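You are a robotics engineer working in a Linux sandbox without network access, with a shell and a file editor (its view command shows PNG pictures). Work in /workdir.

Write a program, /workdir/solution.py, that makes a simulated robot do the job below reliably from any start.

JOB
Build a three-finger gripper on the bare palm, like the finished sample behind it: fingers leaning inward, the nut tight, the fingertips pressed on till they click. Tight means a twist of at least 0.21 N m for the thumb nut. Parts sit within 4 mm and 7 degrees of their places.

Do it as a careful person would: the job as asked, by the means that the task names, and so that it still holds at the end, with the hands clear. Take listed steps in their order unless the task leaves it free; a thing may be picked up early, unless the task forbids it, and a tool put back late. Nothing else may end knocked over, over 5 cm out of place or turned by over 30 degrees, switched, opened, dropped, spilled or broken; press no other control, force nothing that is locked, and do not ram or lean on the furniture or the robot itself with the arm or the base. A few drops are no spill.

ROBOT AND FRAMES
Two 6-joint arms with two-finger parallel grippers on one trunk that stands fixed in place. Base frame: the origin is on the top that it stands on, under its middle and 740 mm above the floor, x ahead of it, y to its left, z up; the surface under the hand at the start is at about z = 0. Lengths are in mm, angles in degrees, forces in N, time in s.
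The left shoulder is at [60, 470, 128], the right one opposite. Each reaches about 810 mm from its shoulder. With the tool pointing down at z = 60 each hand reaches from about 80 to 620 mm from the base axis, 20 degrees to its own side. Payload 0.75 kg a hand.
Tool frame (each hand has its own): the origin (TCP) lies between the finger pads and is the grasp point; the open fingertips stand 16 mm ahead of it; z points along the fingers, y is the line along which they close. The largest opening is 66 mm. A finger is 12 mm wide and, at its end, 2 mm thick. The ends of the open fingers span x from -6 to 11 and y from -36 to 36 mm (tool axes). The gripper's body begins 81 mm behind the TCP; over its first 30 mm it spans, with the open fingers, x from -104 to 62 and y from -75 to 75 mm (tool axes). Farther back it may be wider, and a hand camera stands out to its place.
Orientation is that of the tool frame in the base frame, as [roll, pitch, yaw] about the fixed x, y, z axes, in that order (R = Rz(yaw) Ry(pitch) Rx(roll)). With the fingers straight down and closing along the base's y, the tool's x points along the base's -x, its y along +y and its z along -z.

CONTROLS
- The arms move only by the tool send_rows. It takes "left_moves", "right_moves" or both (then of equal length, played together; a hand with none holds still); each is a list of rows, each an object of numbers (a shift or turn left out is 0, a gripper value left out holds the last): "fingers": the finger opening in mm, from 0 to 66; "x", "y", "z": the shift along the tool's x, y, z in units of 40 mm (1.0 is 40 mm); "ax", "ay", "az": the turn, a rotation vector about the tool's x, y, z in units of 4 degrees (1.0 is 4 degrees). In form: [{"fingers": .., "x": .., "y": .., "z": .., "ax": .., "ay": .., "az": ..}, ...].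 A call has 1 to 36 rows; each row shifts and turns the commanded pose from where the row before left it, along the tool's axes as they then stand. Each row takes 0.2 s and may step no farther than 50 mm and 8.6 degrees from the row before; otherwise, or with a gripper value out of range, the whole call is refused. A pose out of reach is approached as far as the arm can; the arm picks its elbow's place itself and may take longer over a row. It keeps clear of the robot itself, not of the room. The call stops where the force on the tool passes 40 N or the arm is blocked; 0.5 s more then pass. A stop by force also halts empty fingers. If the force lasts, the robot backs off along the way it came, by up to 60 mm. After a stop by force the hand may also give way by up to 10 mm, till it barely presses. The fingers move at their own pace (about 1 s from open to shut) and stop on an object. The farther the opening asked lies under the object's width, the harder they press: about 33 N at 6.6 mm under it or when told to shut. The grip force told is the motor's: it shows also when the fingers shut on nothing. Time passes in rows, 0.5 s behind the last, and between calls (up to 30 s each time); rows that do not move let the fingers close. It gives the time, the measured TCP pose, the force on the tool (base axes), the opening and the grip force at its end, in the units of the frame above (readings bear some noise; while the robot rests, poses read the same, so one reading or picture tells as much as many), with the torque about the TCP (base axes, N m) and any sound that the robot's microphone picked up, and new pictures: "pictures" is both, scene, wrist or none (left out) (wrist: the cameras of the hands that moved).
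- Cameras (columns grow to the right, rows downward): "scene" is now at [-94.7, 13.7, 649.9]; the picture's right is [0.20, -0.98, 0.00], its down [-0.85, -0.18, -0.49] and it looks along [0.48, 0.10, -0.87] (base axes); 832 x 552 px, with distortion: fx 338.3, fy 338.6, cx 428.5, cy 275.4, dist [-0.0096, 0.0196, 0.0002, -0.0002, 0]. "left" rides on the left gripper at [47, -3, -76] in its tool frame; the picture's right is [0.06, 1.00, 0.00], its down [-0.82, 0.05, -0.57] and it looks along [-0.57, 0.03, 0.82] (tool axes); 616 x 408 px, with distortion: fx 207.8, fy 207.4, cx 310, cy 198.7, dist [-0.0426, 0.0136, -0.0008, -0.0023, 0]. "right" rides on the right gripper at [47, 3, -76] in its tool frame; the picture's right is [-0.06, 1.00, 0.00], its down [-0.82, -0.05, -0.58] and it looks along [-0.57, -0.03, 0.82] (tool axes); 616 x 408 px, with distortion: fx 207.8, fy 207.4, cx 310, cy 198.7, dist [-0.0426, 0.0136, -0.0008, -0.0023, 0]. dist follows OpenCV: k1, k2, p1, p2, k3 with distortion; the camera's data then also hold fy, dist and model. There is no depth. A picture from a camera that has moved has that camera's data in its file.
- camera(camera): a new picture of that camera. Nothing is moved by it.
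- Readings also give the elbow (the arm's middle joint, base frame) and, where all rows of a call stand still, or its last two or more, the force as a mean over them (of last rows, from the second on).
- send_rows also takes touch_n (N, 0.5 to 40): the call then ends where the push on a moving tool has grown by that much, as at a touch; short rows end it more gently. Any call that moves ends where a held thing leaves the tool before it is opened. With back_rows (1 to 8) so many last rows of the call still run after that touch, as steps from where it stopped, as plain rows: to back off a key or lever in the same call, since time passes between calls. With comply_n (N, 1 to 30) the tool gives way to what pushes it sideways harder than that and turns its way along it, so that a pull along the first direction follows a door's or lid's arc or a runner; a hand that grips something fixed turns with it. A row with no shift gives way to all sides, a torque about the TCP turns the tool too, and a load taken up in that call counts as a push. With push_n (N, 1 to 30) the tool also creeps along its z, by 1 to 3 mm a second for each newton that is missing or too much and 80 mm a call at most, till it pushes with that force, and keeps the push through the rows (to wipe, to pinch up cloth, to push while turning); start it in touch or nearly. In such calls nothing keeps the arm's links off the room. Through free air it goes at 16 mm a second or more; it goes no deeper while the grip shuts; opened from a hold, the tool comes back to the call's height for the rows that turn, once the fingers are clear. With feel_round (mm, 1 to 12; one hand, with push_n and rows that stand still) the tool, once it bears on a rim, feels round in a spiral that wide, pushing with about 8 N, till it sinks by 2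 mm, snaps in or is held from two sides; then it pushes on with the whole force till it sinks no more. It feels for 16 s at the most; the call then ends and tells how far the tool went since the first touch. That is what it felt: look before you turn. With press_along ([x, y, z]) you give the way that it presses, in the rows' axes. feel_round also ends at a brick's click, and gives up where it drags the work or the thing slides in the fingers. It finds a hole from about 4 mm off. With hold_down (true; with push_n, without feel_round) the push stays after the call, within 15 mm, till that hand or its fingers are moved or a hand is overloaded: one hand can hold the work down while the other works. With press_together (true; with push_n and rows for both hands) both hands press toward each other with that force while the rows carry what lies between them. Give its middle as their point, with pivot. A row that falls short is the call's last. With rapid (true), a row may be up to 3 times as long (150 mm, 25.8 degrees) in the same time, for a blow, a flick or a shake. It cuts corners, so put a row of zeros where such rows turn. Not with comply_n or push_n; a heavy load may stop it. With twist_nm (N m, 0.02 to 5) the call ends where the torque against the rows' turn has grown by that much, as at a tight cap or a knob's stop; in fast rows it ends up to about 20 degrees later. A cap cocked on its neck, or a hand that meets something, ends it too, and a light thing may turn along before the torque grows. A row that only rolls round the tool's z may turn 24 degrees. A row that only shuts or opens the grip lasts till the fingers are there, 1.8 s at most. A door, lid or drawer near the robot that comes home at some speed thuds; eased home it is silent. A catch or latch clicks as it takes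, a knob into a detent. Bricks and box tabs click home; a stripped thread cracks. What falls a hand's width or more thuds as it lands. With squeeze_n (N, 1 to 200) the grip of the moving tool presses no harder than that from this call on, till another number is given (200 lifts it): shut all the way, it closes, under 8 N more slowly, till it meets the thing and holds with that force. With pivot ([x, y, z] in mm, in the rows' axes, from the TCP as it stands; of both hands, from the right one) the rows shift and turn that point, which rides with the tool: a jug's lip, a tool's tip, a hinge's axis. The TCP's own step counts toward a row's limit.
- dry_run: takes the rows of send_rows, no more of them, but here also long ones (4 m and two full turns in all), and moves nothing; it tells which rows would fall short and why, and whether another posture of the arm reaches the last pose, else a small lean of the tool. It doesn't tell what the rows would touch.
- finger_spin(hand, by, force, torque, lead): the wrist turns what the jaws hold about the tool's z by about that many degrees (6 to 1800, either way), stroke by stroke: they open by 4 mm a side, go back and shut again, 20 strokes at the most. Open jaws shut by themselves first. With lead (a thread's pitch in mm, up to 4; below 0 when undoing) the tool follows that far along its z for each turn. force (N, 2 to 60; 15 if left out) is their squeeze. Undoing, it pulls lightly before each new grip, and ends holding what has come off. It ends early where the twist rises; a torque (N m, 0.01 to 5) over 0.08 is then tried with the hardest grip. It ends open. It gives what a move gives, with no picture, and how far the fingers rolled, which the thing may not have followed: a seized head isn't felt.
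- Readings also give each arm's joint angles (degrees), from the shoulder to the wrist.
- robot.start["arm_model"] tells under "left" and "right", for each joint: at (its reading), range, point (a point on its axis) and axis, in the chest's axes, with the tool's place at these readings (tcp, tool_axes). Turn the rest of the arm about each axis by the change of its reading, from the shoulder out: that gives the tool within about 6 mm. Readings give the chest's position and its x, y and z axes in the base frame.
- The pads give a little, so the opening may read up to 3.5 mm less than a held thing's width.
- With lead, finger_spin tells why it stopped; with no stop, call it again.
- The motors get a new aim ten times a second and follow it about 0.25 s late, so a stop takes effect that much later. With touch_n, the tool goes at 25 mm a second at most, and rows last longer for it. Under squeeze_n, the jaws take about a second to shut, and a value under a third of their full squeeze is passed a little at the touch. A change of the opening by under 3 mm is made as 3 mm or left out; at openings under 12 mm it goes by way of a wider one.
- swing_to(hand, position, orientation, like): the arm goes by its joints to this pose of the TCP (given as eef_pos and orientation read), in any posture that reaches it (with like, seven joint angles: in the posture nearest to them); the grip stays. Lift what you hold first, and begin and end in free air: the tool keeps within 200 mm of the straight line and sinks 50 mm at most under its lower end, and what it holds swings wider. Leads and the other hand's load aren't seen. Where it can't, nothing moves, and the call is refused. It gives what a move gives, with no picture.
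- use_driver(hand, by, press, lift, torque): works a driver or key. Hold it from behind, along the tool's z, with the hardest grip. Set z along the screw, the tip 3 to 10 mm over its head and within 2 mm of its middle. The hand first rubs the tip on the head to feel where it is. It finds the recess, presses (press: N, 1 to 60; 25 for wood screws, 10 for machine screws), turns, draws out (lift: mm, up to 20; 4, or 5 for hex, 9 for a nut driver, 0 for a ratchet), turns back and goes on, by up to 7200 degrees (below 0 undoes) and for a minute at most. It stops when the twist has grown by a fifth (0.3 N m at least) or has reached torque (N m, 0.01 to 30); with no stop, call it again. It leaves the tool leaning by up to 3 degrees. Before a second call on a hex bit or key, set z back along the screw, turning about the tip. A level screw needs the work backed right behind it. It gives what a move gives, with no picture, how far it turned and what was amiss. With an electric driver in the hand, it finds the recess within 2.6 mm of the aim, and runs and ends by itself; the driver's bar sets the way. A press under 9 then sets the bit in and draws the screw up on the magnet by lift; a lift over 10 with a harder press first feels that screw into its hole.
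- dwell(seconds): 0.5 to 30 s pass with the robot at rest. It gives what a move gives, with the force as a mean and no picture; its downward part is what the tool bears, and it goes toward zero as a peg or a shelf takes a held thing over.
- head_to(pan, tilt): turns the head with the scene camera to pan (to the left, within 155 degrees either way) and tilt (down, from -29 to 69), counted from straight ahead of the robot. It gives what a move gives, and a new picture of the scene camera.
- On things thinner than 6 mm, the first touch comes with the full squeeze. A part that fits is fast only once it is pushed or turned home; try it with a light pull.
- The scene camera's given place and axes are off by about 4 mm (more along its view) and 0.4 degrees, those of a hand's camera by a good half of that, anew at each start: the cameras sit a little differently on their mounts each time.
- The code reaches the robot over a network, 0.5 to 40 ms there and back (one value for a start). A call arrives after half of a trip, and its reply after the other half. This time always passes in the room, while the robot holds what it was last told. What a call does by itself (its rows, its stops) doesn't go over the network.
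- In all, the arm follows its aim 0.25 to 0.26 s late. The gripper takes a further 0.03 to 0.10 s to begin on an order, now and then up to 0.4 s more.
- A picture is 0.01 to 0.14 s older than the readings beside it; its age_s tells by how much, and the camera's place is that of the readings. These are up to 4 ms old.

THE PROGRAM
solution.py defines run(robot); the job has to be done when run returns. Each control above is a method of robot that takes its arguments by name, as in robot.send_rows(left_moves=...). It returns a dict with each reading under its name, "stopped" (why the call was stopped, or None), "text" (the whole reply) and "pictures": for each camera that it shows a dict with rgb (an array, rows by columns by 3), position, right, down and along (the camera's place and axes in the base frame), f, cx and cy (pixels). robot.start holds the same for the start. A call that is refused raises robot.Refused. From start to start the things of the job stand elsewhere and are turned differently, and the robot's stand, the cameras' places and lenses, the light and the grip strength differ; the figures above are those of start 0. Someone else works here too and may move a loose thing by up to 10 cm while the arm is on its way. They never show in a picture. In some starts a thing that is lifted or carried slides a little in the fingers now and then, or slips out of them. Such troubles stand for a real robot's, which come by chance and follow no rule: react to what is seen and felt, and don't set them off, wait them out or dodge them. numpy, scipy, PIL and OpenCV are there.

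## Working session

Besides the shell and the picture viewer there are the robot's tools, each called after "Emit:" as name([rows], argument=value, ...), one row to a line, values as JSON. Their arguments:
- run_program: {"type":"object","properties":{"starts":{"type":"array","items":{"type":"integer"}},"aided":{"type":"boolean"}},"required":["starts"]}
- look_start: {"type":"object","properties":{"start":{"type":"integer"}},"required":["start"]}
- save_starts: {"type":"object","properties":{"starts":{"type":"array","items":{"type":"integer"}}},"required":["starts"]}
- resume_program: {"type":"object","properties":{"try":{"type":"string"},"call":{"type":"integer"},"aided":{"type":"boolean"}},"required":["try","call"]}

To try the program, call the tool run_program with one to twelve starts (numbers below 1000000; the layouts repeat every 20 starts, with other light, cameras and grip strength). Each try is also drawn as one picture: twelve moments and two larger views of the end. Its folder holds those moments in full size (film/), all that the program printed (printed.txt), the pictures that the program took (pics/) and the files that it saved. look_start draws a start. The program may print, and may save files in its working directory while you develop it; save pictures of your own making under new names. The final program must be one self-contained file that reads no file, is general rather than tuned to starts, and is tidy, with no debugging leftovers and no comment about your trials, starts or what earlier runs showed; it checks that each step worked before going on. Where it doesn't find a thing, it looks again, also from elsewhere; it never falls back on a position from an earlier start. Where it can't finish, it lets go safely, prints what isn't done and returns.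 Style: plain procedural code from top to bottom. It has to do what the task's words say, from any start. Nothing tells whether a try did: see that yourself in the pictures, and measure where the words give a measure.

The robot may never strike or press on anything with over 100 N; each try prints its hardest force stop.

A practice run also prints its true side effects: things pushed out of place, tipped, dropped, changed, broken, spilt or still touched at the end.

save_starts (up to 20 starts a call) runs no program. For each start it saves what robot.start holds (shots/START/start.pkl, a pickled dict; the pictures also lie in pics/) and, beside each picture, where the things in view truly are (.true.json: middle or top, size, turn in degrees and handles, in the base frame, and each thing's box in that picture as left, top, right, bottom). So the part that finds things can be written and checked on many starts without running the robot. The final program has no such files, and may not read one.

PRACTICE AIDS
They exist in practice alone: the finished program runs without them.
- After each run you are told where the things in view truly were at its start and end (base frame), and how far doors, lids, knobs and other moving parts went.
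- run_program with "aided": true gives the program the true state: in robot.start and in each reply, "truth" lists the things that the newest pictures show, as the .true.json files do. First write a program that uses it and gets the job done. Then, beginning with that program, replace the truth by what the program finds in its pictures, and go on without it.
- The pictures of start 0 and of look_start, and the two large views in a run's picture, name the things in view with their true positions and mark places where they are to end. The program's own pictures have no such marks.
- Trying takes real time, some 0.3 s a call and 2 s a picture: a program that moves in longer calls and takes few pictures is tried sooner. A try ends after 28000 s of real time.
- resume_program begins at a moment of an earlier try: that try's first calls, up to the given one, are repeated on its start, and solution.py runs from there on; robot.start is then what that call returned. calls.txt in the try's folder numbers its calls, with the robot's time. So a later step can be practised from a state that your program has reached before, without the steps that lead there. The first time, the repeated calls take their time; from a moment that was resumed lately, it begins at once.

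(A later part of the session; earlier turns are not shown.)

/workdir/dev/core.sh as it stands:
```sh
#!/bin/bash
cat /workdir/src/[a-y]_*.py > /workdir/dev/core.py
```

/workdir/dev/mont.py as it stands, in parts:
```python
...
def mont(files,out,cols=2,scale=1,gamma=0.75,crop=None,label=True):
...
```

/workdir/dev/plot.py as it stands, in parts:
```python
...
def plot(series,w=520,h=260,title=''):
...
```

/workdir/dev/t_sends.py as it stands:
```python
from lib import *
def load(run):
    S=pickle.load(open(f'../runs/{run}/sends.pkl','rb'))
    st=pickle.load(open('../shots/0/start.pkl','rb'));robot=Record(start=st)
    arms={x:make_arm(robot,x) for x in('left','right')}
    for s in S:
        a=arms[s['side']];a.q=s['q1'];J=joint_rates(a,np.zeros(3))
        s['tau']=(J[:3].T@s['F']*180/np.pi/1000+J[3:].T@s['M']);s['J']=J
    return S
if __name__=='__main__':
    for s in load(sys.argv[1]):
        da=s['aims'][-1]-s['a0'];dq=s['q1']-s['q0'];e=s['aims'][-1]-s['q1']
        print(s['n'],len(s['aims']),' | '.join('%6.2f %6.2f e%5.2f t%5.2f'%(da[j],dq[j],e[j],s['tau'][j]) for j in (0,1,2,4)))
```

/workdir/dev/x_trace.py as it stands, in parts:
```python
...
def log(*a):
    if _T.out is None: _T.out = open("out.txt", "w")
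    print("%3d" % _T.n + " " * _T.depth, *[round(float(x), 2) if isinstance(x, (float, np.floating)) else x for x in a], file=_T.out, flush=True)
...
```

```bash
cd /workdir && cut -c1-330 runs/014_start8/out.txt
```

```text
213 {'name': 'thumb nut', 'centre': [249.0, 49.0, 88.0], 'size': [30.0, 30.0, 15.0], 'yaw': -57.0, 'tilt': 0, 'foot_top_z': [81.0, 96.0]} {'name': 'gripper palm', 'centre': [249.0, 49.0, 48.0], 'size': [138.0, 138.0, 96.0], 'yaw': 70.0, 'tilt': 0, 'foot_top_z': [0.0, 96.0]}
215 track palm share 0.35 amt 113 cover 0.72 [-9.83 -3.6  -0.11 -2.4   2.17 -0.57]
215 track palm share 0.70 amt 237 cover 0.72 [-8.87 -3.05  1.07  0.11 -0.55 -6.99]
217 nudge [ -0.65   0.2  -10.53] -> [-0.34  0.03  0.18 -0.75 -0.14 -0.19] F [-1.   4.2 -0.3]
218 nudge [-0.34  0.03 -4.82] -> [-0.32  1.78 -2.21 -0.46 -0.   -0.27] F [ 0.4 -0.9  1.5]
220 free [0.11, 0.02, -0.03] 66.51 -0.73
222 free [0.03, -0.02, -0.04] 63.54 -0.76
224 free [0.0, 0.03, 0.04] 66.76 0.02
227 turn [-0.21, -0.04, 0.07] 68.61 0.17 nut -58.0 palm 70.0 32.9 [-2.4  4.9  2. ]
229 turn [-0.15, -0.03, 0.05] 70.45 0.32 nut -60.0 palm 70.0 33.5 [-2.9  4.6  3.8]
231 turn [0.18, 0.03, -0.01] 72.35 0.43 nut -62.0 palm 70.0 32.7 [0.5 0.5 8.7]
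233 turn [0.24, 0.03, 0.02] 74.79 -0.01 nut -64.0 palm 70.0 33.5 [-0.7  0.4  8.6]
235 turn [0.23, 0.08, 0.06] 76.37 0.41 nut -66.0 palm 70.0 33.6 [-0.6  0.8  8.3]
237 turn [-0.18, -0.01, 0.06] 78.41 0.37 nut -68.0 palm 70.0 32.8 [-3.4  4.6  1.9]
239 turn [-0.21, -0.02, 0.03] 80.75 0.03 nut -70.0 palm 70.0 32.7 [-2.7  5.   3.7]
241 turn [0.22, 0.1, 0.04] 82.82 -0.05 nut -72.0 palm 70.0 33.2 [-0.2  0.9  9.4]
243 turn [0.23, 0.09, 0.04] 84.53 0.25 nut -74.0 palm 70.0 33.0 [-0.5  1.6  8.7]
245 turn [0.04, 0.01, 0.01] 86.45 0.33 nut -76.0 palm 70.0 32.5 [-0.9  0.9  7. ]
247 turn [0.14, 0.03, 0.09] 88.64 0.14 nut -78.0 palm 70.0 32.8 [-2.1  3.5  6.8]
249 turn [0.22, 0.09, 0.05] 90.34 0.44 nut -80.0 palm 70.0 32.9 [-1.2  1.5  8.2]
251 turn [0.2, 0.04, 0.03] 92.64 0.14 nut -82.0 palm 70.0 32.9 [-0.1  1.4  9.3]
253 turn [-0.18, 0.02, 0.05] 94.24 0.54 nut -84.0 palm 70.0 32.9 [-1.7  4.3  3.4]
256 track palm share 0.74 amt 297 cover 0.70 [-0.27 -0.83 -0.64 -0.38 -0.24 -0.67]
256 plan finger left pitch -30 w 18.0 cost 4.34 from [413.39 -74.13   5.82] to [251.89   2.43  66.4 ] seat 2.0s real 373s
256 pick
259  track holder share 0.79 amt 352 cover 0.81 [ 1.89 -4.32  0.71 -0.26 -0.5  -1.38]
260  track finger share 0.89 amt 125 cover 0.78 [ 0.24 -1.04  0.02 -0.8  -0.07  0.15]
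262  track finger share 0.83 amt 71 cover 0.75 [-0.4   1.02  0.47  0.73  0.48  0.66]
264  nudge [-0.78 -1.66 -4.37] -> [ 0.41  0.05  2.17 -0.17 -0.01 -0.13] F [-3.8  6.  -0.2]
265  nudge [ 0.58 -2.47 -2.14] -> [-0.1  -0.01  1.04 -0.07 -0.08 -0.17] F [-4.1  5.4  0.2]
268  grip share 0.67 amt 67 vs plan [-0.23  0.34 -3.15  0.32 -1.66 -0.21] open 16.9
268 mount
269  line_up
270   grip share 0.72 amt 73 vs plan [ 0.12  0.37 -3.62  0.45 -2.04 -0.28] open 16.9
270   track palm share 0.77 amt 125 cover 0.69 [ 0.57  1.31  0.18  1.13  0.   -0.69]
272   lower 31 at [-1.31 -0.81 31.24] rot [-0.05 -0.06  0.1 ] F [-1.8  3.4 -1.4]
273   lower 26 at [-0.62 -0.49 26.15] rot [-0.63 -0.24  0.15] F [-0.6  3.7 -0.4]
274   grip share 0.70 amt 71 vs plan [ 0.25  0.33 -3.73  0.49 -2.22 -0.23] open 16.9
274   track palm share 0.84 amt 127 cover 0.70 [-0.11  0.44  0.38  0.06  0.05 -0.02]
275   lower 21 at [ 2.32 -2.27 24.82] rot [ 0.1  -0.    0.01] F [ 0.6 -0.4  1.6]
277   grip share 0.70 amt 71 vs plan [ 0.19  0.33 -3.67  0.46 -2.16 -0.32] open 16.9
277   track palm share 0.85 amt 122 cover 0.71 [ 0.12 -0.79 -0.24 -0.14 -0.32  0.33]
279   lower 31 at [ 0.39 -0.36 31.18] rot [ 0.3   0.17 -0.11] F [ 2.8 -4.5  0.8]
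280   lower 26 at [-1.01 -0.11 29.6 ] rot [ 0.08  0.32 -0.11] F [ 1.1 -1.1  2. ]
281   grip share 0.76 amt 76 vs plan [ 0.14  0.33 -3.58  0.44 -2.06 -0.33] open 16.8
281   track palm share 0.84 amt 127 cover 0.69 [-0.31  0.46  0.33  0.13  0.36 -0.27]
282   lower 21 at [-1.29 -0.23 22.87] rot [-0.14  0.02  0.56] F [-1.2  0.6  1.8]
284   grip share 0.68 amt 67 vs plan [ 0.26  0.31 -3.76  0.46 -2.28 -0.28] open 16.8
284   track palm share 0.85 amt 127 cover 0.70 [ 0.38  0.06  0.05 -0.03  0.03 -0.09]
286   lower 31 at [ 0.51  0.28 30.3 ] rot [ 0.3   0.2  -0.11] F [ 2.6 -4.5  0.2]
287   lower 26 at [ 0.4  -0.18 29.79] rot [ 0.54 -0.03 -0.06] F [-1.2  2.1  1.1]
288   grip share 0.73 amt 73 vs plan [ 0.05  0.33 -3.46  0.29 -2.01 -0.4 ] open 16.8
288   track palm share 0.83 amt 120 cover 0.69 [-0.6  -0.19 -0.18 -0.05  0.09  0.06]
289   lower 21 at [ 1.5   0.27 22.78] rot [-0.56  0.   -0.24] F [0.5 1.1 1.5]
291   grip share 0.69 amt 69 vs plan [ 0.18  0.35 -3.65  0.3  -2.18 -0.48] open 16.8
291   track palm share 0.83 amt 123 cover 0.70 [ 0.39  0.21  0.28 -0.02 -0.38  0.37]
293   lower 31 at [-0.54 -0.27 31.27] rot [0.15 0.17 0.01] F [ 1.9 -4.1  0.5]
294   lower 26 at [-0.48  0.1  26.09] rot [ 0.42  0.38 -0.04] F [ 1.8 -4.2 -0.3]
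295   grip share 0.74 amt 74 vs plan [ 0.1   0.33 -3.53  0.31 -2.02 -0.55] open 16.8
295   track palm share 0.82 amt 122 cover 0.69 [-0.27  0.08 -0.14  0.01  0.26 -0.21]
296   lower 21 at [ 0.09 -0.16 21.9 ] rot [ 0.89  0.44 -0.08] F [ 2.4 -4.2  0. ]
297  lower 16.5 at [ 0.16 -0.38 19.23] rot [ 1.17  0.65 -0.05] F [-0.6  0.2  1.1]
298  lower 14.7 at [-0.46 -0.27 15.39] rot [ 0.26 -0.03  0.11] F [-2.   1.8  1.4]
299  lower 10.9 at [-0.14  0.32  9.8 ] rot [-0.3  -0.31 -0.1 ] F [-1.3  1.4  0.7]
300  lower 3.8 at [-0.34 -0.49  5.22] rot [-0.66 -0.55 -0.01] F [-0.8 -0.4  1.7]
301  lower -0.8 at [ 0.7  -1.66  0.65] rot [-0.19 -0.31  0.04] F [-0.7  0.3  9.7]
301  let_go
304   track palm share 0.71 amt 147 cover 0.69 [ 0.11  0.27  0.62 -0.02  0.07 -0.27]
304   track finger share 0.80 amt 67 cover 0.79 [ 0.13  0.94 -1.34 -1.74 -1.33  0.05]
304  SEATED finger [ 0.39  0.37  0.   -0.   -0.    0.32]
304 plan tip left pitch 30 w 22.0 cost 4.39 from [ 107.88 -165.07   -0.01] to [250.8   12.67 157.56] seat 6.3s real 422s
304 pick
307  track tip share 0.72 amt 39 cover 0.63 [-1.98 -2.6   0.07  0.27  0.05  0.01]
309  track tip share 0.66 amt 41 cover 0.75 [ 0.14 -0.3   0.18  0.04 -0.14 -0.01]
311  nudge [-1.14 -4.12 -4.91] -> [ 1.45  0.45 -0.47 -0.12  0.06 -0.21] F [-0.1  5.4  0.9]
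312  nudge [ 1.46 -2.03 -4.82] -> [ 2.09  1.   -0.22  0.47  0.04  0.02] F [-1.2  7.1  2.2]
313  nudge [ 2.09  1.   -0.22] -> [ 1.64  1.41 -0.2   0.57 -0.05  0.18] F [-1.8  7.2  2. ]
314  nudge [ 1.64  1.41 -0.2 ] -> [ 1.37  1.21 -0.19  0.57 -0.22  0.08] F [-1.7  4.3  2.3]
317  grip share 0.70 amt 30 vs plan [ 0.21  0.2  -1.35 -0.23  0.23  0.13] open 19.4
317 mount
318  line_up
319   grip share 0.66 amt 30 vs plan [ 1.7   0.12 -4.17 -0.14 -3.4   0.08] open 19.4
319   track palm share 0.75 amt 157 cover 0.66 [ 0.5  -1.39 -2.42 -1.16 -0.64  0.88]
321   lower 21 at [ 1.01  0.34 20.76] rot [-0.48  0.04 -0.15] F [-1.1  1.3  0.2]
322   lower 16 at [ 0.49  1.38 15.95] rot [-0.59 -0.21 -0.04] F [-0.3 -0.1  1. ]
323   grip share 0.71 amt 33 vs plan [ 1.93  0.07 -5.29 -0.35 -2.5   0.2 ] open 20.3
323   track palm share 0.79 amt 200 cover 0.70 [ 0.2  -0.73 -0.87 -0.03  0.15 -0.51]
324   lower 11 at [-0.49  0.13 10.19] rot [-0.57  0.07 -0.19] F [-0.1 -0.8  1.4]
326   grip share 0.72 amt 33 vs plan [ 1.92  0.05 -5.46 -0.37 -2.21  0.21] open 20.3
326   track palm share 0.75 amt 177 cover 0.72 [ 0.09 -0.   -0.27  0.06 -0.03  0.21]
328   lower 21 at [ 0.16  0.19 20.67] rot [ 0.14 -0.24  0.41] F [ 1.2 -3.7 -0.4]
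329   lower 16 at [ 1.17  0.65 16.68] rot [ 0.37  0.25 -0.06] F [ 2.8 -5.   1.2]
330   grip share 0.72 amt 33 vs plan [ 1.99  0.05 -5.5  -0.38 -2.3   0.22] open 20.3
330   track palm share 0.79 amt 195 cover 0.71 [ 0.05 -0.11  0.05  0.04  0.05 -0.06]
331   lower 11 at [-0.94  0.29 10.73] rot [0.85 0.57 0.02] F [ 1.7 -3.8  2.4]
333   grip share 0.72 amt 33 vs plan [ 1.91  0.06 -5.49 -0.37 -2.11  0.21] open 20.3
333   track palm share 0.77 amt 178 cover 0.70 [-0.11 -0.08  0.26 -0.04 -0.13  0.21]
335   lower 21 at [-0.22 -0.09 21.62] rot [-0.03 -0.1   0.32] F [ 0.5 -0.7  1.9]
336   lower 16 at [ 0.78  0.54 15.24] rot [ 0.    0.1  -0.05] F [ 0.4 -1.1  1.5]
337   grip share 0.70 amt 32 vs plan [ 1.96  0.04 -5.52 -0.41 -2.14  0.23] open 20.3
337   track palm share 0.80 amt 197 cover 0.70 [-0.04  0.08  0.01  0.08  0.15 -0.21]
338   lower 11 at [ 0.35  0.01 10.74] rot [ 0.08  0.23 -0.29] F [ 0.2 -0.4  2.7]
339  lower 6.2 at [-0.23 -0.73  8.65] rot [ 0.52 -0.07  0.28] F [ 0.5 -0.2  5.9]
340  lower 4.2 at [ 0.71 -0.51  7.  ] rot [ 0.37  0.07 -0.22] F [0.1 1.1 6.7]
341  lower 2.5 at [ 1.14 -1.25  4.97] rot [0.69 0.3  0.06] F [-0.5  0.1 12.8]
341  line_up
343   grip share 0.60 amt 31 vs plan [  5.2   -0.09  -8.14  -0.67 -11.34   0.3 ] open 20.3
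343   track palm share 0.61 amt 154 cover 0.71 [-0.38  0.99  0.9   0.39  0.19  0.05]
343   track palm share 0.61 amt 154 cover 0.71 [-0.39  1.04  0.99  0.39  0.2  -0.02]
343   track palm share 0.61 amt 153 cover 0.71 [-0.4   1.02  0.95  0.39  0.2   0.04]
345   lower 21 at [ 0.07 -0.77 26.63] rot [-0.11  0.05  0.17] F [-1.9  4.3  3.3]
346   lower 16 at [ 1.79 -2.1  23.33] rot [ 0.52  0.11 -0.03] F [ 1.4 -1.6  7.6]
347      >> send_rows {'pictures': 'wrist'} heard: snap
347   grip share 0.68 amt 34 vs plan [  4.91  -0.07  -7.87  -0.6  -11.96   0.27] open 20.3
347   track palm share 0.59 amt 155 cover 0.72 [ 0.17 -0.06  0.37  0.03  0.03 -0.33]
347   track palm share 0.58 amt 153 cover 0.72 [ 0.17 -0.05  0.36  0.07  0.04 -0.31]
347   track palm share 0.59 amt 156 cover 0.72 [ 0.17 -0.07  0.36  0.03  0.04 -0.34]
348   lower 11 at [ 1.17 -2.19 20.16] rot [ 1.55  0.39 -0.21] F [ 1.9 -3.  18. ]
350   grip share 0.67 amt 34 vs plan [  4.91  -0.07  -7.85  -0.64 -12.11   0.28] open 20.3
350   track palm share 0.57 amt 159 cover 0.70 [ 0.21  0.09 -0.29 -0.2  -0.22  0.11]
350   track palm share 0.56 amt 156 cover 0.70 [ 0.22  0.05 -0.32 -0.21 -0.22  0.11]
350   track palm share 0.56 amt 155 cover 0.70 [ 0.21  0.1  -0.27 -0.19 -0.22  0.12]
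352   lower 21 at [ 0.01 -1.22 21.34] rot [-0.97 -0.35 -0.23] F [-1.2  3.7  1.9]
353   lower 16 at [ 0.04 -2.03 20.98] rot [0.4  0.22 0.13] F [ 1.3 -3.4 11. ]
354   grip share 0.68 amt 34 vs plan [  4.9   -0.05  -7.87  -0.62 -12.11   0.27] open 20.3
354   track palm share 0.58 amt 153 cover 0.71 [-0.18  0.34  0.51  0.52 -0.11  0.02]
354   track palm share 0.58 amt 152 cover 0.71 [-0.2   0.36  0.53  0.53 -0.09  0.03]
354   track palm share 0.59 amt 154 cover 0.71 [-0.21  0.37  0.54  0.54 -0.08  0.01]
355   lower 11 at [ 0.3  -0.08 19.89] rot [2.09 0.51 0.03] F [ 1.5 -2.7 15.9]
356  lower 6.5 at [ 1.02 -0.35 19.97] rot [ 2.26  0.38 -0.3 ] F [-1.4  2.7 19.9]
356  line_up
358   grip share 0.64 amt 32 vs plan [  4.84  -0.02  -7.99  -0.56 -12.05   0.25] open 20.2
358   track palm share 0.60 amt 166 cover 0.68 [-0.06 -0.22 -0.33 -0.42  0.14  0.08]
358   track palm share 0.60 amt 167 cover 0.68 [-0.05 -0.22 -0.33 -0.42  0.14  0.08]
358   track palm share 0.60 amt 165 cover 0.68 [-0.05 -0.25 -0.37 -0.43  0.14  0.07]
360   lower 21 at [ 0.55 -1.51 20.68] rot [-0.36 -0.08 -0.04] F [ 0.4 -4.9 11.7]
361   lower 16 at [-0.22 -0.52 20.27] rot [0.71 0.47 0.18] F [ 1.3 -3.3 14.2]
362   grip share 0.64 amt 32 vs plan [  4.85  -0.05  -7.99  -0.65 -12.01   0.29] open 20.2
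362   track palm share 0.60 amt 160 cover 0.70 [-0.2  -0.12  0.03  0.09  0.07 -0.06]
362   track palm share 0.59 amt 157 cover 0.70 [-0.2  -0.13  0.02  0.09  0.07 -0.06]
362   track palm share 0.59 amt 158 cover 0.70 [-0.2  -0.14 -0.    0.08  0.07 -0.06]
363   lower 11 at [ 0.37 -1.49 20.31] rot [1.28 0.84 0.24] F [-0.3 -2.  21.6]
365   grip share 0.62 amt 31 vs plan [  4.74  -0.04  -8.23  -0.77 -11.81   0.34] open 20.0
365   track palm share 0.59 amt 164 cover 0.68 [-0.18  0.23  0.54 -0.08  0.21  0.09]
365   track palm share 0.60 amt 165 cover 0.68 [-0.18  0.24  0.55 -0.07  0.2   0.09]
365   track palm share 0.59 amt 165 cover 0.68 [-0.17  0.23  0.54 -0.07  0.21  0.09]
367   lower 21 at [ 0.74 -0.89 20.3 ] rot [-0.26 -0.36 -0.15] F [ 1.2 -3.4  5.8]
368   lower 16 at [ 1.19 -1.74 20.35] rot [ 0.57 -0.01 -0.11] F [ 0.8 -3.7 11.4]
369   grip share 0.66 amt 33 vs plan [  4.72  -0.08  -8.2   -0.87 -11.69   0.39] open 20.0
369   track palm share 0.55 amt 145 cover 0.71 [ 0.06 -0.19 -0.27  0.1   0.13  0.01]
369   track palm share 0.55 amt 144 cover 0.71 [ 0.06 -0.19 -0.27  0.1   0.13  0.01]
369   track palm share 0.56 amt 146 cover 0.71 [ 0.06 -0.19 -0.27  0.1   0.13  0.01]
370   lower 11 at [ 0.5  -1.13 20.46] rot [ 1.76  0.82 -0.08] F [ 1.6 -2.4 16. ]
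372   grip share 0.65 amt 33 vs plan [  4.73  -0.07  -8.34  -0.89 -11.65   0.4 ] open 19.9
372   track palm share 0.60 amt 164 cover 0.68 [-0.15  0.33  0.08  0.21 -0.2   0.31]
372   track palm share 0.59 amt 163 cover 0.68 [-0.13  0.32  0.06  0.2  -0.21  0.31]
372   track palm share 0.60 amt 165 cover 0.68 [-0.13  0.33  0.06  0.21 -0.22  0.32]
374   lower 21 at [-0.29 -0.66 17.27] rot [-1.43 -0.43  0.09] F [-0.3  1.7 -1.9]
375   lower 16 at [ 0.01 -2.24 11.57] rot [-0.86 -0.5   0.23] F [ 2.1 -3.3  0.7]
376   grip share 0.68 amt 33 vs plan [  4.71  -0.09  -8.38  -0.92 -11.57   0.41] open 19.9
376   track palm share 0.55 amt 151 cover 0.67 [ 0.46 -0.01  0.52  0.02 -0.16 -0.13]
376   track palm share 0.55 amt 148 cover 0.66 [ 1.17 -0.77 -0.31 -0.5  -0.81 -0.33]
376   track palm share 0.55 amt 150 cover 0.67 [ 0.51 -0.13  0.38 -0.05 -0.2  -0.15]
377   lower 11 at [-0.21  0.17 10.42] rot [ 0.39 -0.19 -0.1 ] F [ 1.5 -5.2  1.5]
378  lower 5.9 at [0.21 1.54 4.82] rot [0.43 0.23 0.11] F [ 2.3 -4.4  0.7]
379  lower 0.3 at [0.17 1.53 4.81] rot [0.46 0.15 0.05] F [0.  1.7 0.6]
380  lower 0.3 at [0.17 1.43 4.61] rot [0.46 0.15 0.05] F [-0.9  0.5  2.9]
381  lower 0.1 at [-0.38 -1.18  4.15] rot [ 0.84 -0.21  0.01] F [-2.4  4.6  6.9]
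381  line_up
383   grip share 0.62 amt 31 vs plan [  4.79  -0.12  -8.53  -1.06 -11.49   0.47] open 19.8
383   track palm share 0.49 amt 131 cover 0.70 [-0.22  0.12 -0.74  0.03  0.01 -0.33]
383   track palm share 0.49 amt 131 cover 0.70 [-0.24  0.16 -0.65  0.   -0.03 -0.25]
383   track palm share 0.49 amt 130 cover 0.70 [-0.24  0.16 -0.67  0.03 -0.01 -0.26]
385   lower 21 at [-0.12  0.37 21.86] rot [-0.19 -0.1   0.02] F [ 2.1 -4.3  1.9]
386   lower 16 at [ 0.14  0.29 15.03] rot [-0.   -0.02 -0.04] F [ 1.9 -3.5  1.3]
387   grip share 0.63 amt 31 vs plan [  4.8   -0.14  -8.57  -1.13 -11.5    0.51] open 19.8
387   track palm share 0.56 amt 153 cover 0.66 [-0.44  0.43  1.08  0.23  0.18  0.35]
387   track palm share 0.56 amt 153 cover 0.66 [-0.44  0.43  1.07  0.23  0.18  0.35]
387   track palm share 0.57 amt 154 cover 0.66 [-0.45  0.44  1.09  0.24  0.18  0.35]
388   lower 11 at [ 0.86 -0.36 11.21] rot [ 0.56  0.49 -0.09] F [ 1.5 -2.8  1.6]
390   grip share 0.61 amt 30 vs plan [  4.79  -0.18  -8.55  -1.23 -11.42   0.55] open 19.8
390   track palm share 0.55 amt 145 cover 0.70 [ 0.5  -0.29 -0.7   0.09  0.05 -0.39]
390   track palm share 0.55 amt 145 cover 0.70 [ 0.5  -0.3  -0.72  0.09  0.05 -0.38]
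390   track palm share 0.55 amt 146 cover 0.70 [ 0.5  -0.3  -0.73  0.09  0.05 -0.39]
392   lower 21 at [-0.1   1.24 19.6 ] rot [-0.28  0.15  0.08] F [0.4 0.3 0.4]
393   lower 16 at [ 0.4  -0.22 13.67] rot [-0.51 -0.06  0.02] F [ 0.2 -0.5  1.2]
394   grip share 0.62 amt 31 vs plan [  4.86  -0.17  -8.61  -1.26 -11.61   0.56] open 19.8
394   track palm share 0.57 amt 153 cover 0.66 [-0.05 -0.42 -0.15 -0.49 -0.05  0.34]
394   track palm share 0.57 amt 154 cover 0.66 [-0.07 -0.4  -0.09 -0.48 -0.04  0.34]
394   track palm share 0.58 amt 158 cover 0.66 [-0.04 -0.44 -0.16 -0.51 -0.07  0.32]
395   lower 11 at [-0.79  0.31  8.46] rot [-1.13 -0.65  0.11] F [-0.4 -0.7  1.7]
397   grip share 0.69 amt 31 vs plan [ 2.11 -0.09 -6.57 -1.13 -2.15  0.62] open 19.8
397   track palm share 0.48 amt 136 cover 0.65 [ 0.09  0.05 -0.15  0.33 -0.06 -0.16]
397   track palm share 0.55 amt 162 cover 0.65 [ 0.1   0.04 -0.2   0.4   0.14 -2.12]
397   track palm share 0.55 amt 161 cover 0.65 [ 0.18  0.   -0.31  0.4   0.07 -2.39]
399   lower 21 at [ 0.03  0.01 20.58] rot [ 0.09 -0.13 -0.14] F [ 1.9 -4.5  0.8]
400   lower 16 at [ 0.33 -0.52 19.03] rot [ 0.45  0.01 -0.01] F [ 2.2 -3.8  3. ]
401   grip share 0.69 amt 31 vs plan [ 2.02 -0.06 -6.44 -1.03 -1.76  0.56] open 19.8
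401   track palm share 0.66 amt 162 cover 0.72 [ 0.04 -0.43 -0.3  -0.09 -0.45  1.99]
402   lower 11 at [ 0.43 -0.99 18.96] rot [1.06 0.33 0.15] F [ 1.5 -2.7  5.7]
404   grip share 0.69 amt 31 vs plan [ 1.93 -0.04 -6.39 -0.97 -1.42  0.53] open 19.8
404   track palm share 0.58 amt 135 cover 0.70 [-0.19  0.59  0.25  0.14 -0.13  0.46]
404   track palm share 0.57 amt 133 cover 0.70 [-0.23  0.69  0.42  0.17 -0.13  0.46]
404   track palm share 0.60 amt 139 cover 0.69 [-0.23  0.64  0.34  0.16 -0.12  0.47]
406   lower 21 at [-0.5   0.46 22.01] rot [ 0.12 -0.06 -0.38] F [ 1.9 -3.9  1.1]
407   lower 16 at [-0.63  0.44 18.93] rot [ 0.7   0.37 -0.13] F [ 1.4 -3.9  3. ]
408   grip share 0.70 amt 31 vs plan [ 1.85 -0.02 -6.32 -0.93 -1.04  0.51] open 19.8
408   track palm share 0.60 amt 146 cover 0.70 [ 0.21 -0.12  0.2  -0.01 -0.15  0.25]
408   track palm share 0.60 amt 145 cover 0.70 [ 0.24 -0.18  0.14 -0.04 -0.17  0.26]
408   track palm share 0.60 amt 146 cover 0.70 [ 0.26 -0.26  0.02 -0.08 -0.17  0.24]
409   lower 11 at [-0.63 -0.06 18.34] rot [1.37 0.85 0.36] F [ 0.9 -2.4  6.1]
410  lower 6.5 at [-0.55 -0.35 18.23] rot [1.59 0.86 0.01] F [-0.7  0.8  9.8]
411  lower 6.5 at [-0.23 -1.2  17.7 ] rot [1.74 0.73 0.22] F [-2.   3.6 14.5]
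411  line_up
413   grip share 0.69 amt 30 vs plan [ 1.65  0.   -6.34 -0.82 -0.4   0.46] open 19.7
413   track palm share 0.55 amt 134 cover 0.70 [-0.26 -0.13 -0.71 -0.11  0.91 -0.73]
413   track palm share 0.57 amt 138 cover 0.70 [-0.27 -0.1  -0.68 -0.07  0.9  -0.71]
413   track palm share 0.56 amt 136 cover 0.70 [-0.27 -0.09 -0.67 -0.06  0.9  -0.71]
415   lower 21 at [ 0.1  -0.95 19.09] rot [-1.04 -0.35  0.26] F [-0.8  0.5  2.3]
416   lower 16 at [ 0.85 -0.81 19.11] rot [ 0.26 -0.08  0.16] F [ 0.6 -3.4  8.8]
417   grip share 0.69 amt 30 vs plan [ 1.53  0.   -6.34 -0.8   0.23  0.45] open 19.7
417   track palm share 0.67 amt 155 cover 0.70 [-0.07  0.45  0.97  0.01 -0.09  0.31]
418   lower 11 at [ 1.09 -0.26 17.75] rot [ 0.87 -0.01 -0.11] F [ 0.5 -1.7 10.7]
420   grip share 0.67 amt 29 vs plan [ 1.33 -0.   -6.22 -0.76  0.99  0.43] open 19.7
420   track palm share 0.62 amt 150 cover 0.69 [-0.37  0.18  0.13  0.38  0.4   0.07]
420   track palm share 0.62 amt 149 cover 0.69 [-0.36  0.17  0.12  0.37  0.39  0.07]
420   track palm share 0.62 amt 150 cover 0.69 [-0.37  0.16  0.1   0.37  0.39  0.08]
422   lower 21 at [ 0.06 -0.93 20.72] rot [-0.53 -0.29  0.08] F [-1.1  3.  -1.9]
423   lower 16 at [ 1.07 -1.92 20.5 ] rot [-0.06 -0.08 -0.4 ] F [ 1.  -1.   1.5]
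424   grip share 0.67 amt 29 vs plan [ 1.22  0.01 -6.2  -0.71  1.63  0.4 ] open 19.7
424   track palm share 0.57 amt 129 cover 0.66 [-0.09 -0.21 -0.64  0.27  0.16 -0.15]
424   track palm share 0.58 amt 129 cover 0.66 [ 0.21 -0.72 -1.37  0.12 -0.13  0.43]
424   track palm share 0.59 amt 131 cover 0.66 [ 0.41 -0.93 -1.65  0.07 -0.48  1.3 ]
425   lower 11 at [ 0.69 -4.   19.5 ] rot [1.09 0.34 0.32] F [ 0.6 -1.1 13.2]
427   grip share 0.69 amt 30 vs plan [ 0.97  0.05 -6.31 -0.62  2.43  0.36] open 19.6
427   track palm share 0.56 amt 123 cover 0.64 [ 0.69 -0.01 -0.51  0.44 -0.77  0.99]
427   track palm share 0.57 amt 125 cover 0.64 [ 0.77 -0.18 -0.77  0.38 -0.81  1.01]
427   track palm share 0.57 amt 125 cover 0.64 [ 0.78 -0.19 -0.78  0.37 -0.81  0.99]
429   lower 21 at [ 0.27 -0.2  21.82] rot [-0.1   0.07 -0.08] F [ 2.  -3.3  0.2]
430   lower 16 at [-0.14  0.54 20.61] rot [ 0.88  0.57 -0.13] F [ 1.5 -2.2  5.2]
431   grip share 0.67 amt 29 vs plan [ 0.91  0.06 -6.3  -0.62  2.92  0.35] open 19.6
431   track palm share 0.45 amt 101 cover 0.62 [ 0.77 -0.83 -1.01 -0.45  0.35 -0.58]
431   track palm share 0.46 amt 102 cover 0.63 [-0.46  1.13  1.64  0.48  0.1   2.2 ]
431   track palm share 0.50 amt 111 cover 0.63 [ 0.25  0.79  1.15  0.27 -0.58  3.23]
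432   lower 11 at [-1.12 -1.01 19.36] rot [1.25 0.22 0.32] F [-0.6  3.5  9.9]
434   grip share 0.69 amt 30 vs plan [ 0.84  0.08 -6.22 -0.61  3.23  0.36] open 19.6
434   track palm share 0.49 amt 109 cover 0.63 [-0.3   1.28  1.78 -0.15 -1.04  3.08]
434   track palm share 0.50 amt 112 cover 0.63 [-0.28  0.72  0.94 -0.12 -1.    3.76]
434   track palm share 0.49 amt 110 cover 0.63 [-0.36  1.33  1.88 -0.15 -1.05  3.12]
436   lower 21 at [ 0.4  -0.61 21.74] rot [-0.57 -0.13 -0.12] F [ 0.6  3.3 -1.1]
437   lower 16 at [ 0.99 -1.1  18.37] rot [-0.44  0.25 -0.26] F [ 0.  -1.   5.9]
438   grip share 0.69 amt 30 vs plan [ 0.77  0.08 -6.16 -0.64  3.68  0.37] open 19.6
438   track palm share 0.47 amt 104 cover 0.60 [0.14 0.46 0.38 0.62 0.12 3.54]
438   track palm share 0.49 amt 109 cover 0.60 [ 0.67  0.06 -0.62  0.94 -0.31  5.65]
438   track palm share 0.61 amt 135 cover 0.54 [-2.15 -4.22  1.65  0.08 -0.19 11.44]
439   lower 11 at [-1.57 -2.7  16.14] rot [1.6  0.59 0.16] F [-0.8  3.5  3.7]
441   grip share 0.69 amt 30 vs plan [ 0.76  0.09 -6.15 -0.58  3.76  0.34] open 19.6
441   track palm share 0.29 amt 56 cover 0.62 [ 2.07  4.   -1.54  0.56 -0.41 -0.72]
441   track palm share 0.28 amt 54 cover 0.63 [ 3.08  4.12 -2.58 -0.02 -1.13 -1.87]
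441   track palm share 0.09 amt 3 cover 0.00 [  1.38  42.25   0.07  -0.04   0.02 -28.27]
441   TROUBLE in line_up : the palm is not where it was seen
441 END real 643s clock 948.2
```

```bash
cd /workdir && dev/core.sh; cd dev; python3 - <<'EOF'
from t_sends import *
for s in load('014_start8'):
    if 269<=s['n']<=301 and len(s['aims'])>0:
        da=s['aims'][-1]-s['a0'];dq=s['q1']-s['q0'];e=s['aims'][-1]-s['q1']
        print(s['n'],len(s['aims']),' | '.join('%5.2f %5.2f e%5.2f t%5.2f'%(da[j],dq[j],e[j],s['tau'][j]) for j in (0,1,2,4)))
print(s['q1'],s['J'][:3].T)
EOF
```

```text
269 14 -13.31 -13.32 e 0.00 t-0.01 | -36.47 -40.05 e 0.96 t-0.33 | 48.74 49.71 e 0.69 t 0.12 | -13.95 -13.69 e-1.10 t 0.28
271 2 -0.34 -0.44 e 0.09 t-0.06 |  3.27  3.31 e 0.84 t 0.74 | -2.29 -1.57 e 0.01 t 1.51 |  0.99  0.18 e-0.24 t 0.73
272 1  0.21  0.04 e 0.26 t-0.18 |  0.22  0.26 e 0.80 t 0.58 | -0.05 -0.22 e 0.18 t 1.48 | -0.46 -0.11 e-0.59 t 0.80
273 1  0.16  0.07 e 0.35 t 0.44 |  0.65  0.66 e 0.79 t 0.20 |  0.00 -0.13 e 0.32 t 1.15 | -0.02  0.09 e-0.70 t 0.75
275 1  0.08  0.26 e 0.21 t 0.14 | -0.00  0.07 e 0.70 t-0.65 |  1.17  0.25 e 1.27 t-0.62 | -1.07 -0.83 e-0.91 t-0.10
276 3  0.00  0.05 e 0.16 t 0.16 | -2.37 -0.33 e-1.34 t 1.10 | -3.09 -1.69 e-0.12 t 0.84 |  3.58  2.49 e 0.18 t 0.12
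278 1 -0.46 -0.16 e-0.13 t-0.04 | -0.77 -0.52 e-1.58 t 0.26 |  1.71  0.43 e 1.25 t-1.04 | -1.39 -0.23 e-1.08 t-0.73
279 1 -0.29 -0.31 e-0.11 t 0.44 | -0.04 -0.19 e-1.43 t-0.16 |  1.47  1.75 e 0.96 t-1.53 | -1.85 -2.34 e-0.58 t-0.94
280 1  0.00 -0.29 e 0.18 t 0.32 |  2.13  0.02 e 0.67 t-0.90 | -0.00  0.22 e 0.74 t-1.06 |  0.05 -0.14 e-0.39 t-0.38
282 1  0.56  0.47 e 0.29 t-0.46 |  0.95  0.66 e 0.97 t-0.83 |  0.00  0.14 e 0.53 t-0.30 | -0.28 -0.13 e-0.47 t 0.16
283 3  0.00  0.14 e 0.14 t-0.07 | -2.63 -0.26 e-1.40 t 0.94 | -2.84 -2.52 e 0.21 t 0.83 |  3.87  3.61 e-0.22 t 0.17
285 1  0.22  0.05 e 0.28 t-0.05 | -0.20 -0.11 e-1.43 t-0.36 |  1.15  0.18 e 1.17 t-1.53 | -1.34 -0.61 e-0.91 t-0.84
286 1  0.03  0.05 e 0.26 t 0.29 |  0.00 -0.10 e-1.33 t 0.16 |  1.37  1.72 e 0.81 t-1.26 | -1.67 -2.12 e-0.45 t-0.84
287 1  0.00  0.15 e 0.11 t-0.13 |  2.10  0.02 e 0.75 t-0.56 |  0.00  0.14 e 0.68 t 0.25 | -0.27 -0.23 e-0.49 t 0.40
289 2 -0.02  0.01 e 0.05 t 0.49 |  0.92  0.74 e 0.87 t-0.70 | -0.00 -0.00 e 0.69 t-0.30 |  0.03 -0.07 e-0.38 t 0.05
290 3  0.00 -0.01 e 0.07 t 0.84 | -2.62 -0.35 e-1.39 t 1.18 | -2.87 -2.38 e 0.20 t 0.60 |  3.73  3.40 e-0.05 t-0.12
292 1 -0.23 -0.03 e-0.16 t 0.02 | -0.54 -0.16 e-1.63 t 0.19 |  1.82  0.49 e 1.49 t-1.26 | -2.08 -0.84 e-1.32 t-0.83
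293 1 -0.19 -0.32 e-0.03 t 0.05 | -0.19 -0.32 e-1.49 t-0.02 |  1.51  1.72 e 1.28 t-1.22 | -1.92 -2.21 e-1.03 t-0.75
294 1  0.19 -0.03 e 0.19 t 0.01 |  0.00 -0.05 e-1.44 t 0.41 |  1.33  1.20 e 1.42 t-0.91 | -1.63 -1.48 e-1.18 t-0.64
296 1  0.33  0.32 e 0.18 t 0.26 |  0.00 -0.03 e-1.42 t 0.23 |  1.18  1.04 e 1.52 t-1.12 | -1.54 -1.44 e-1.29 t-0.74
297 1  0.04 -0.04 e 0.26 t-0.27 |  2.13 -0.04 e 0.75 t-0.50 | -0.00  0.69 e 0.83 t-0.24 | -0.05 -0.98 e-0.35 t 0.06
298 1  0.07  0.10 e 0.23 t-0.59 |  1.05  0.90 e 0.90 t-0.97 | -1.03 -0.86 e 0.66 t-0.09 |  1.33  1.11 e-0.14 t 0.13
299 1  0.00  0.04 e 0.20 t-0.31 |  0.51  0.63 e 0.78 t-0.41 |  0.00  0.01 e 0.65 t 0.18 | -0.30 -0.05 e-0.39 t 0.24
300 1  0.00 -0.01 e 0.21 t-0.43 |  0.82  0.68 e 0.92 t-0.95 | -0.00 -0.20 e 0.85 t-0.72 | -0.23 -0.03 e-0.59 t-0.21
301 1  0.00  0.06 e 0.15 t-0.28 |  0.00  0.20 e 0.72 t-4.80 |  1.66  0.80 e 1.70 t-3.34 | -1.78 -1.48 e-0.89 t-0.60
[-74.71  21.67  77.4   24.39  53.96 -39.54] [[ 8.14  3.43  0.  ]
 [ 0.34 -1.23 -8.76]
 [-0.97  3.55 -6.79]
 [ 2.52  0.5   1.15]
 [ 0.    3.19 -1.4 ]
 [ 0.    0.    0.  ]]
```

```bash
cd /workdir && cat dev/x_ident.py; ls runs/009_start3 runs/008_start3; cat dev/plot.py
```

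```text
def run(robot):
    import pickle
    arms={s:make_arm(robot,s) for s in ('left','right')}
    for s,a in arms.items():
        move_joints(a,[joints(a,shift(310,a.shoulder[1],280)@DOWN)])
    log={}
    s='left';a=arms[s];G=shift(280,0,170)@turn('z',-60)@DOWN
    move_joints(a,[joints(a,shift(z=40)@G)]); move_straight(a,G)
    def go(tag,aims,**o):
        r=send(a,aims,**o); log.setdefault(tag,[]).append((r['clock'],a.aim,a.read,joints(a,a.aim),a.q))
    for k in range(12): go('zero',[a.aim])
    for k in range(14): go('tiny',[shift(x=0.02*(-1)**k)@a.aim])
    for k in range(14): go('small',[shift(x=0.3*(-1)**k)@a.aim])
    for k in range(14): go('one',[shift(x=1.0*(-1)**k)@a.aim])
    for k in range(14): go('five',[shift(x=5.0*(-1)**k)@a.aim])
    for k in range(14): go('five5',[shift(x=(i+1)*(-1)**k)@a.aim for i in range(5)])
    for k in range(14): go('fivestill',[shift(x=5.0*(-1)**k)@a.aim]*5)
    for k in range(14): go('z20',[shift(z=4*(i+1)*(-1)**k)@a.aim for i in range(5)])
    for k in range(30): go('ramp',[shift(x=0.25)@a.aim])
    pickle.dump(log,open('log.pkl','wb'))
runs/008_start3:
calls.txt
film
film.png
log.pkl
pics
printed.txt
solution.py

runs/009_start3:
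calls.txt
film
film.png
log.pkl
pics
printed.txt
solution.py
import numpy as np,cv2
def plot(series,w=520,h=260,title=''):
    im=np.full((h,w,3),255,np.uint8)
    X=np.concatenate([s[0] for s in series]);Y=np.concatenate([s[1] for s in series])
    x0,x1,y0,y1=X.min(),X.max(),Y.min(),Y.max()
    f=lambda x,y:np.c_[10+(x-x0)/(x1-x0+1e-9)*(w-20),h-10-(y-y0)/(y1-y0+1e-9)*(h-30)]
    for (x,y),c in zip(series,[(200,0,0),(0,0,220),(0,150,0),(0,0,0),(200,0,200)]):
        p=np.round(f(np.array(x),np.array(y))*8).astype(np.int32)
        cv2.polylines(im,[p],False,c,1,cv2.LINE_AA,3)
        for q in p: cv2.circle(im,tuple(int(v) for v in q),14,c,-1,cv2.LINE_AA,3)
    cv2.putText(im,'%s y %.2f..%.2f'%(title,y0,y1),(5,13),0,0.45,(0,0,0),1)
    return im
```

```bash
cd /workdir/dev && python3 - <<'EOF'
from lib import *
from plot import plot
L=pickle.load(open('../runs/009_start3/log.pkl','rb'))
ims=[]
for tag,rows in L.items():
    d=np.array([(r[2]-r[1])[:3,3] for r in rows]); d-=np.median(np.array([(r[2]-r[1])[:3,3] for r in L['zero']]),0)
    n=np.arange(len(d))
    ims.append(plot([(n,d[:,i]) for i in range(3)],400,200,tag))
mont.mont(ims,'/tmp/a.png',3,1,1)
EOF
```

```text
(no output)
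```

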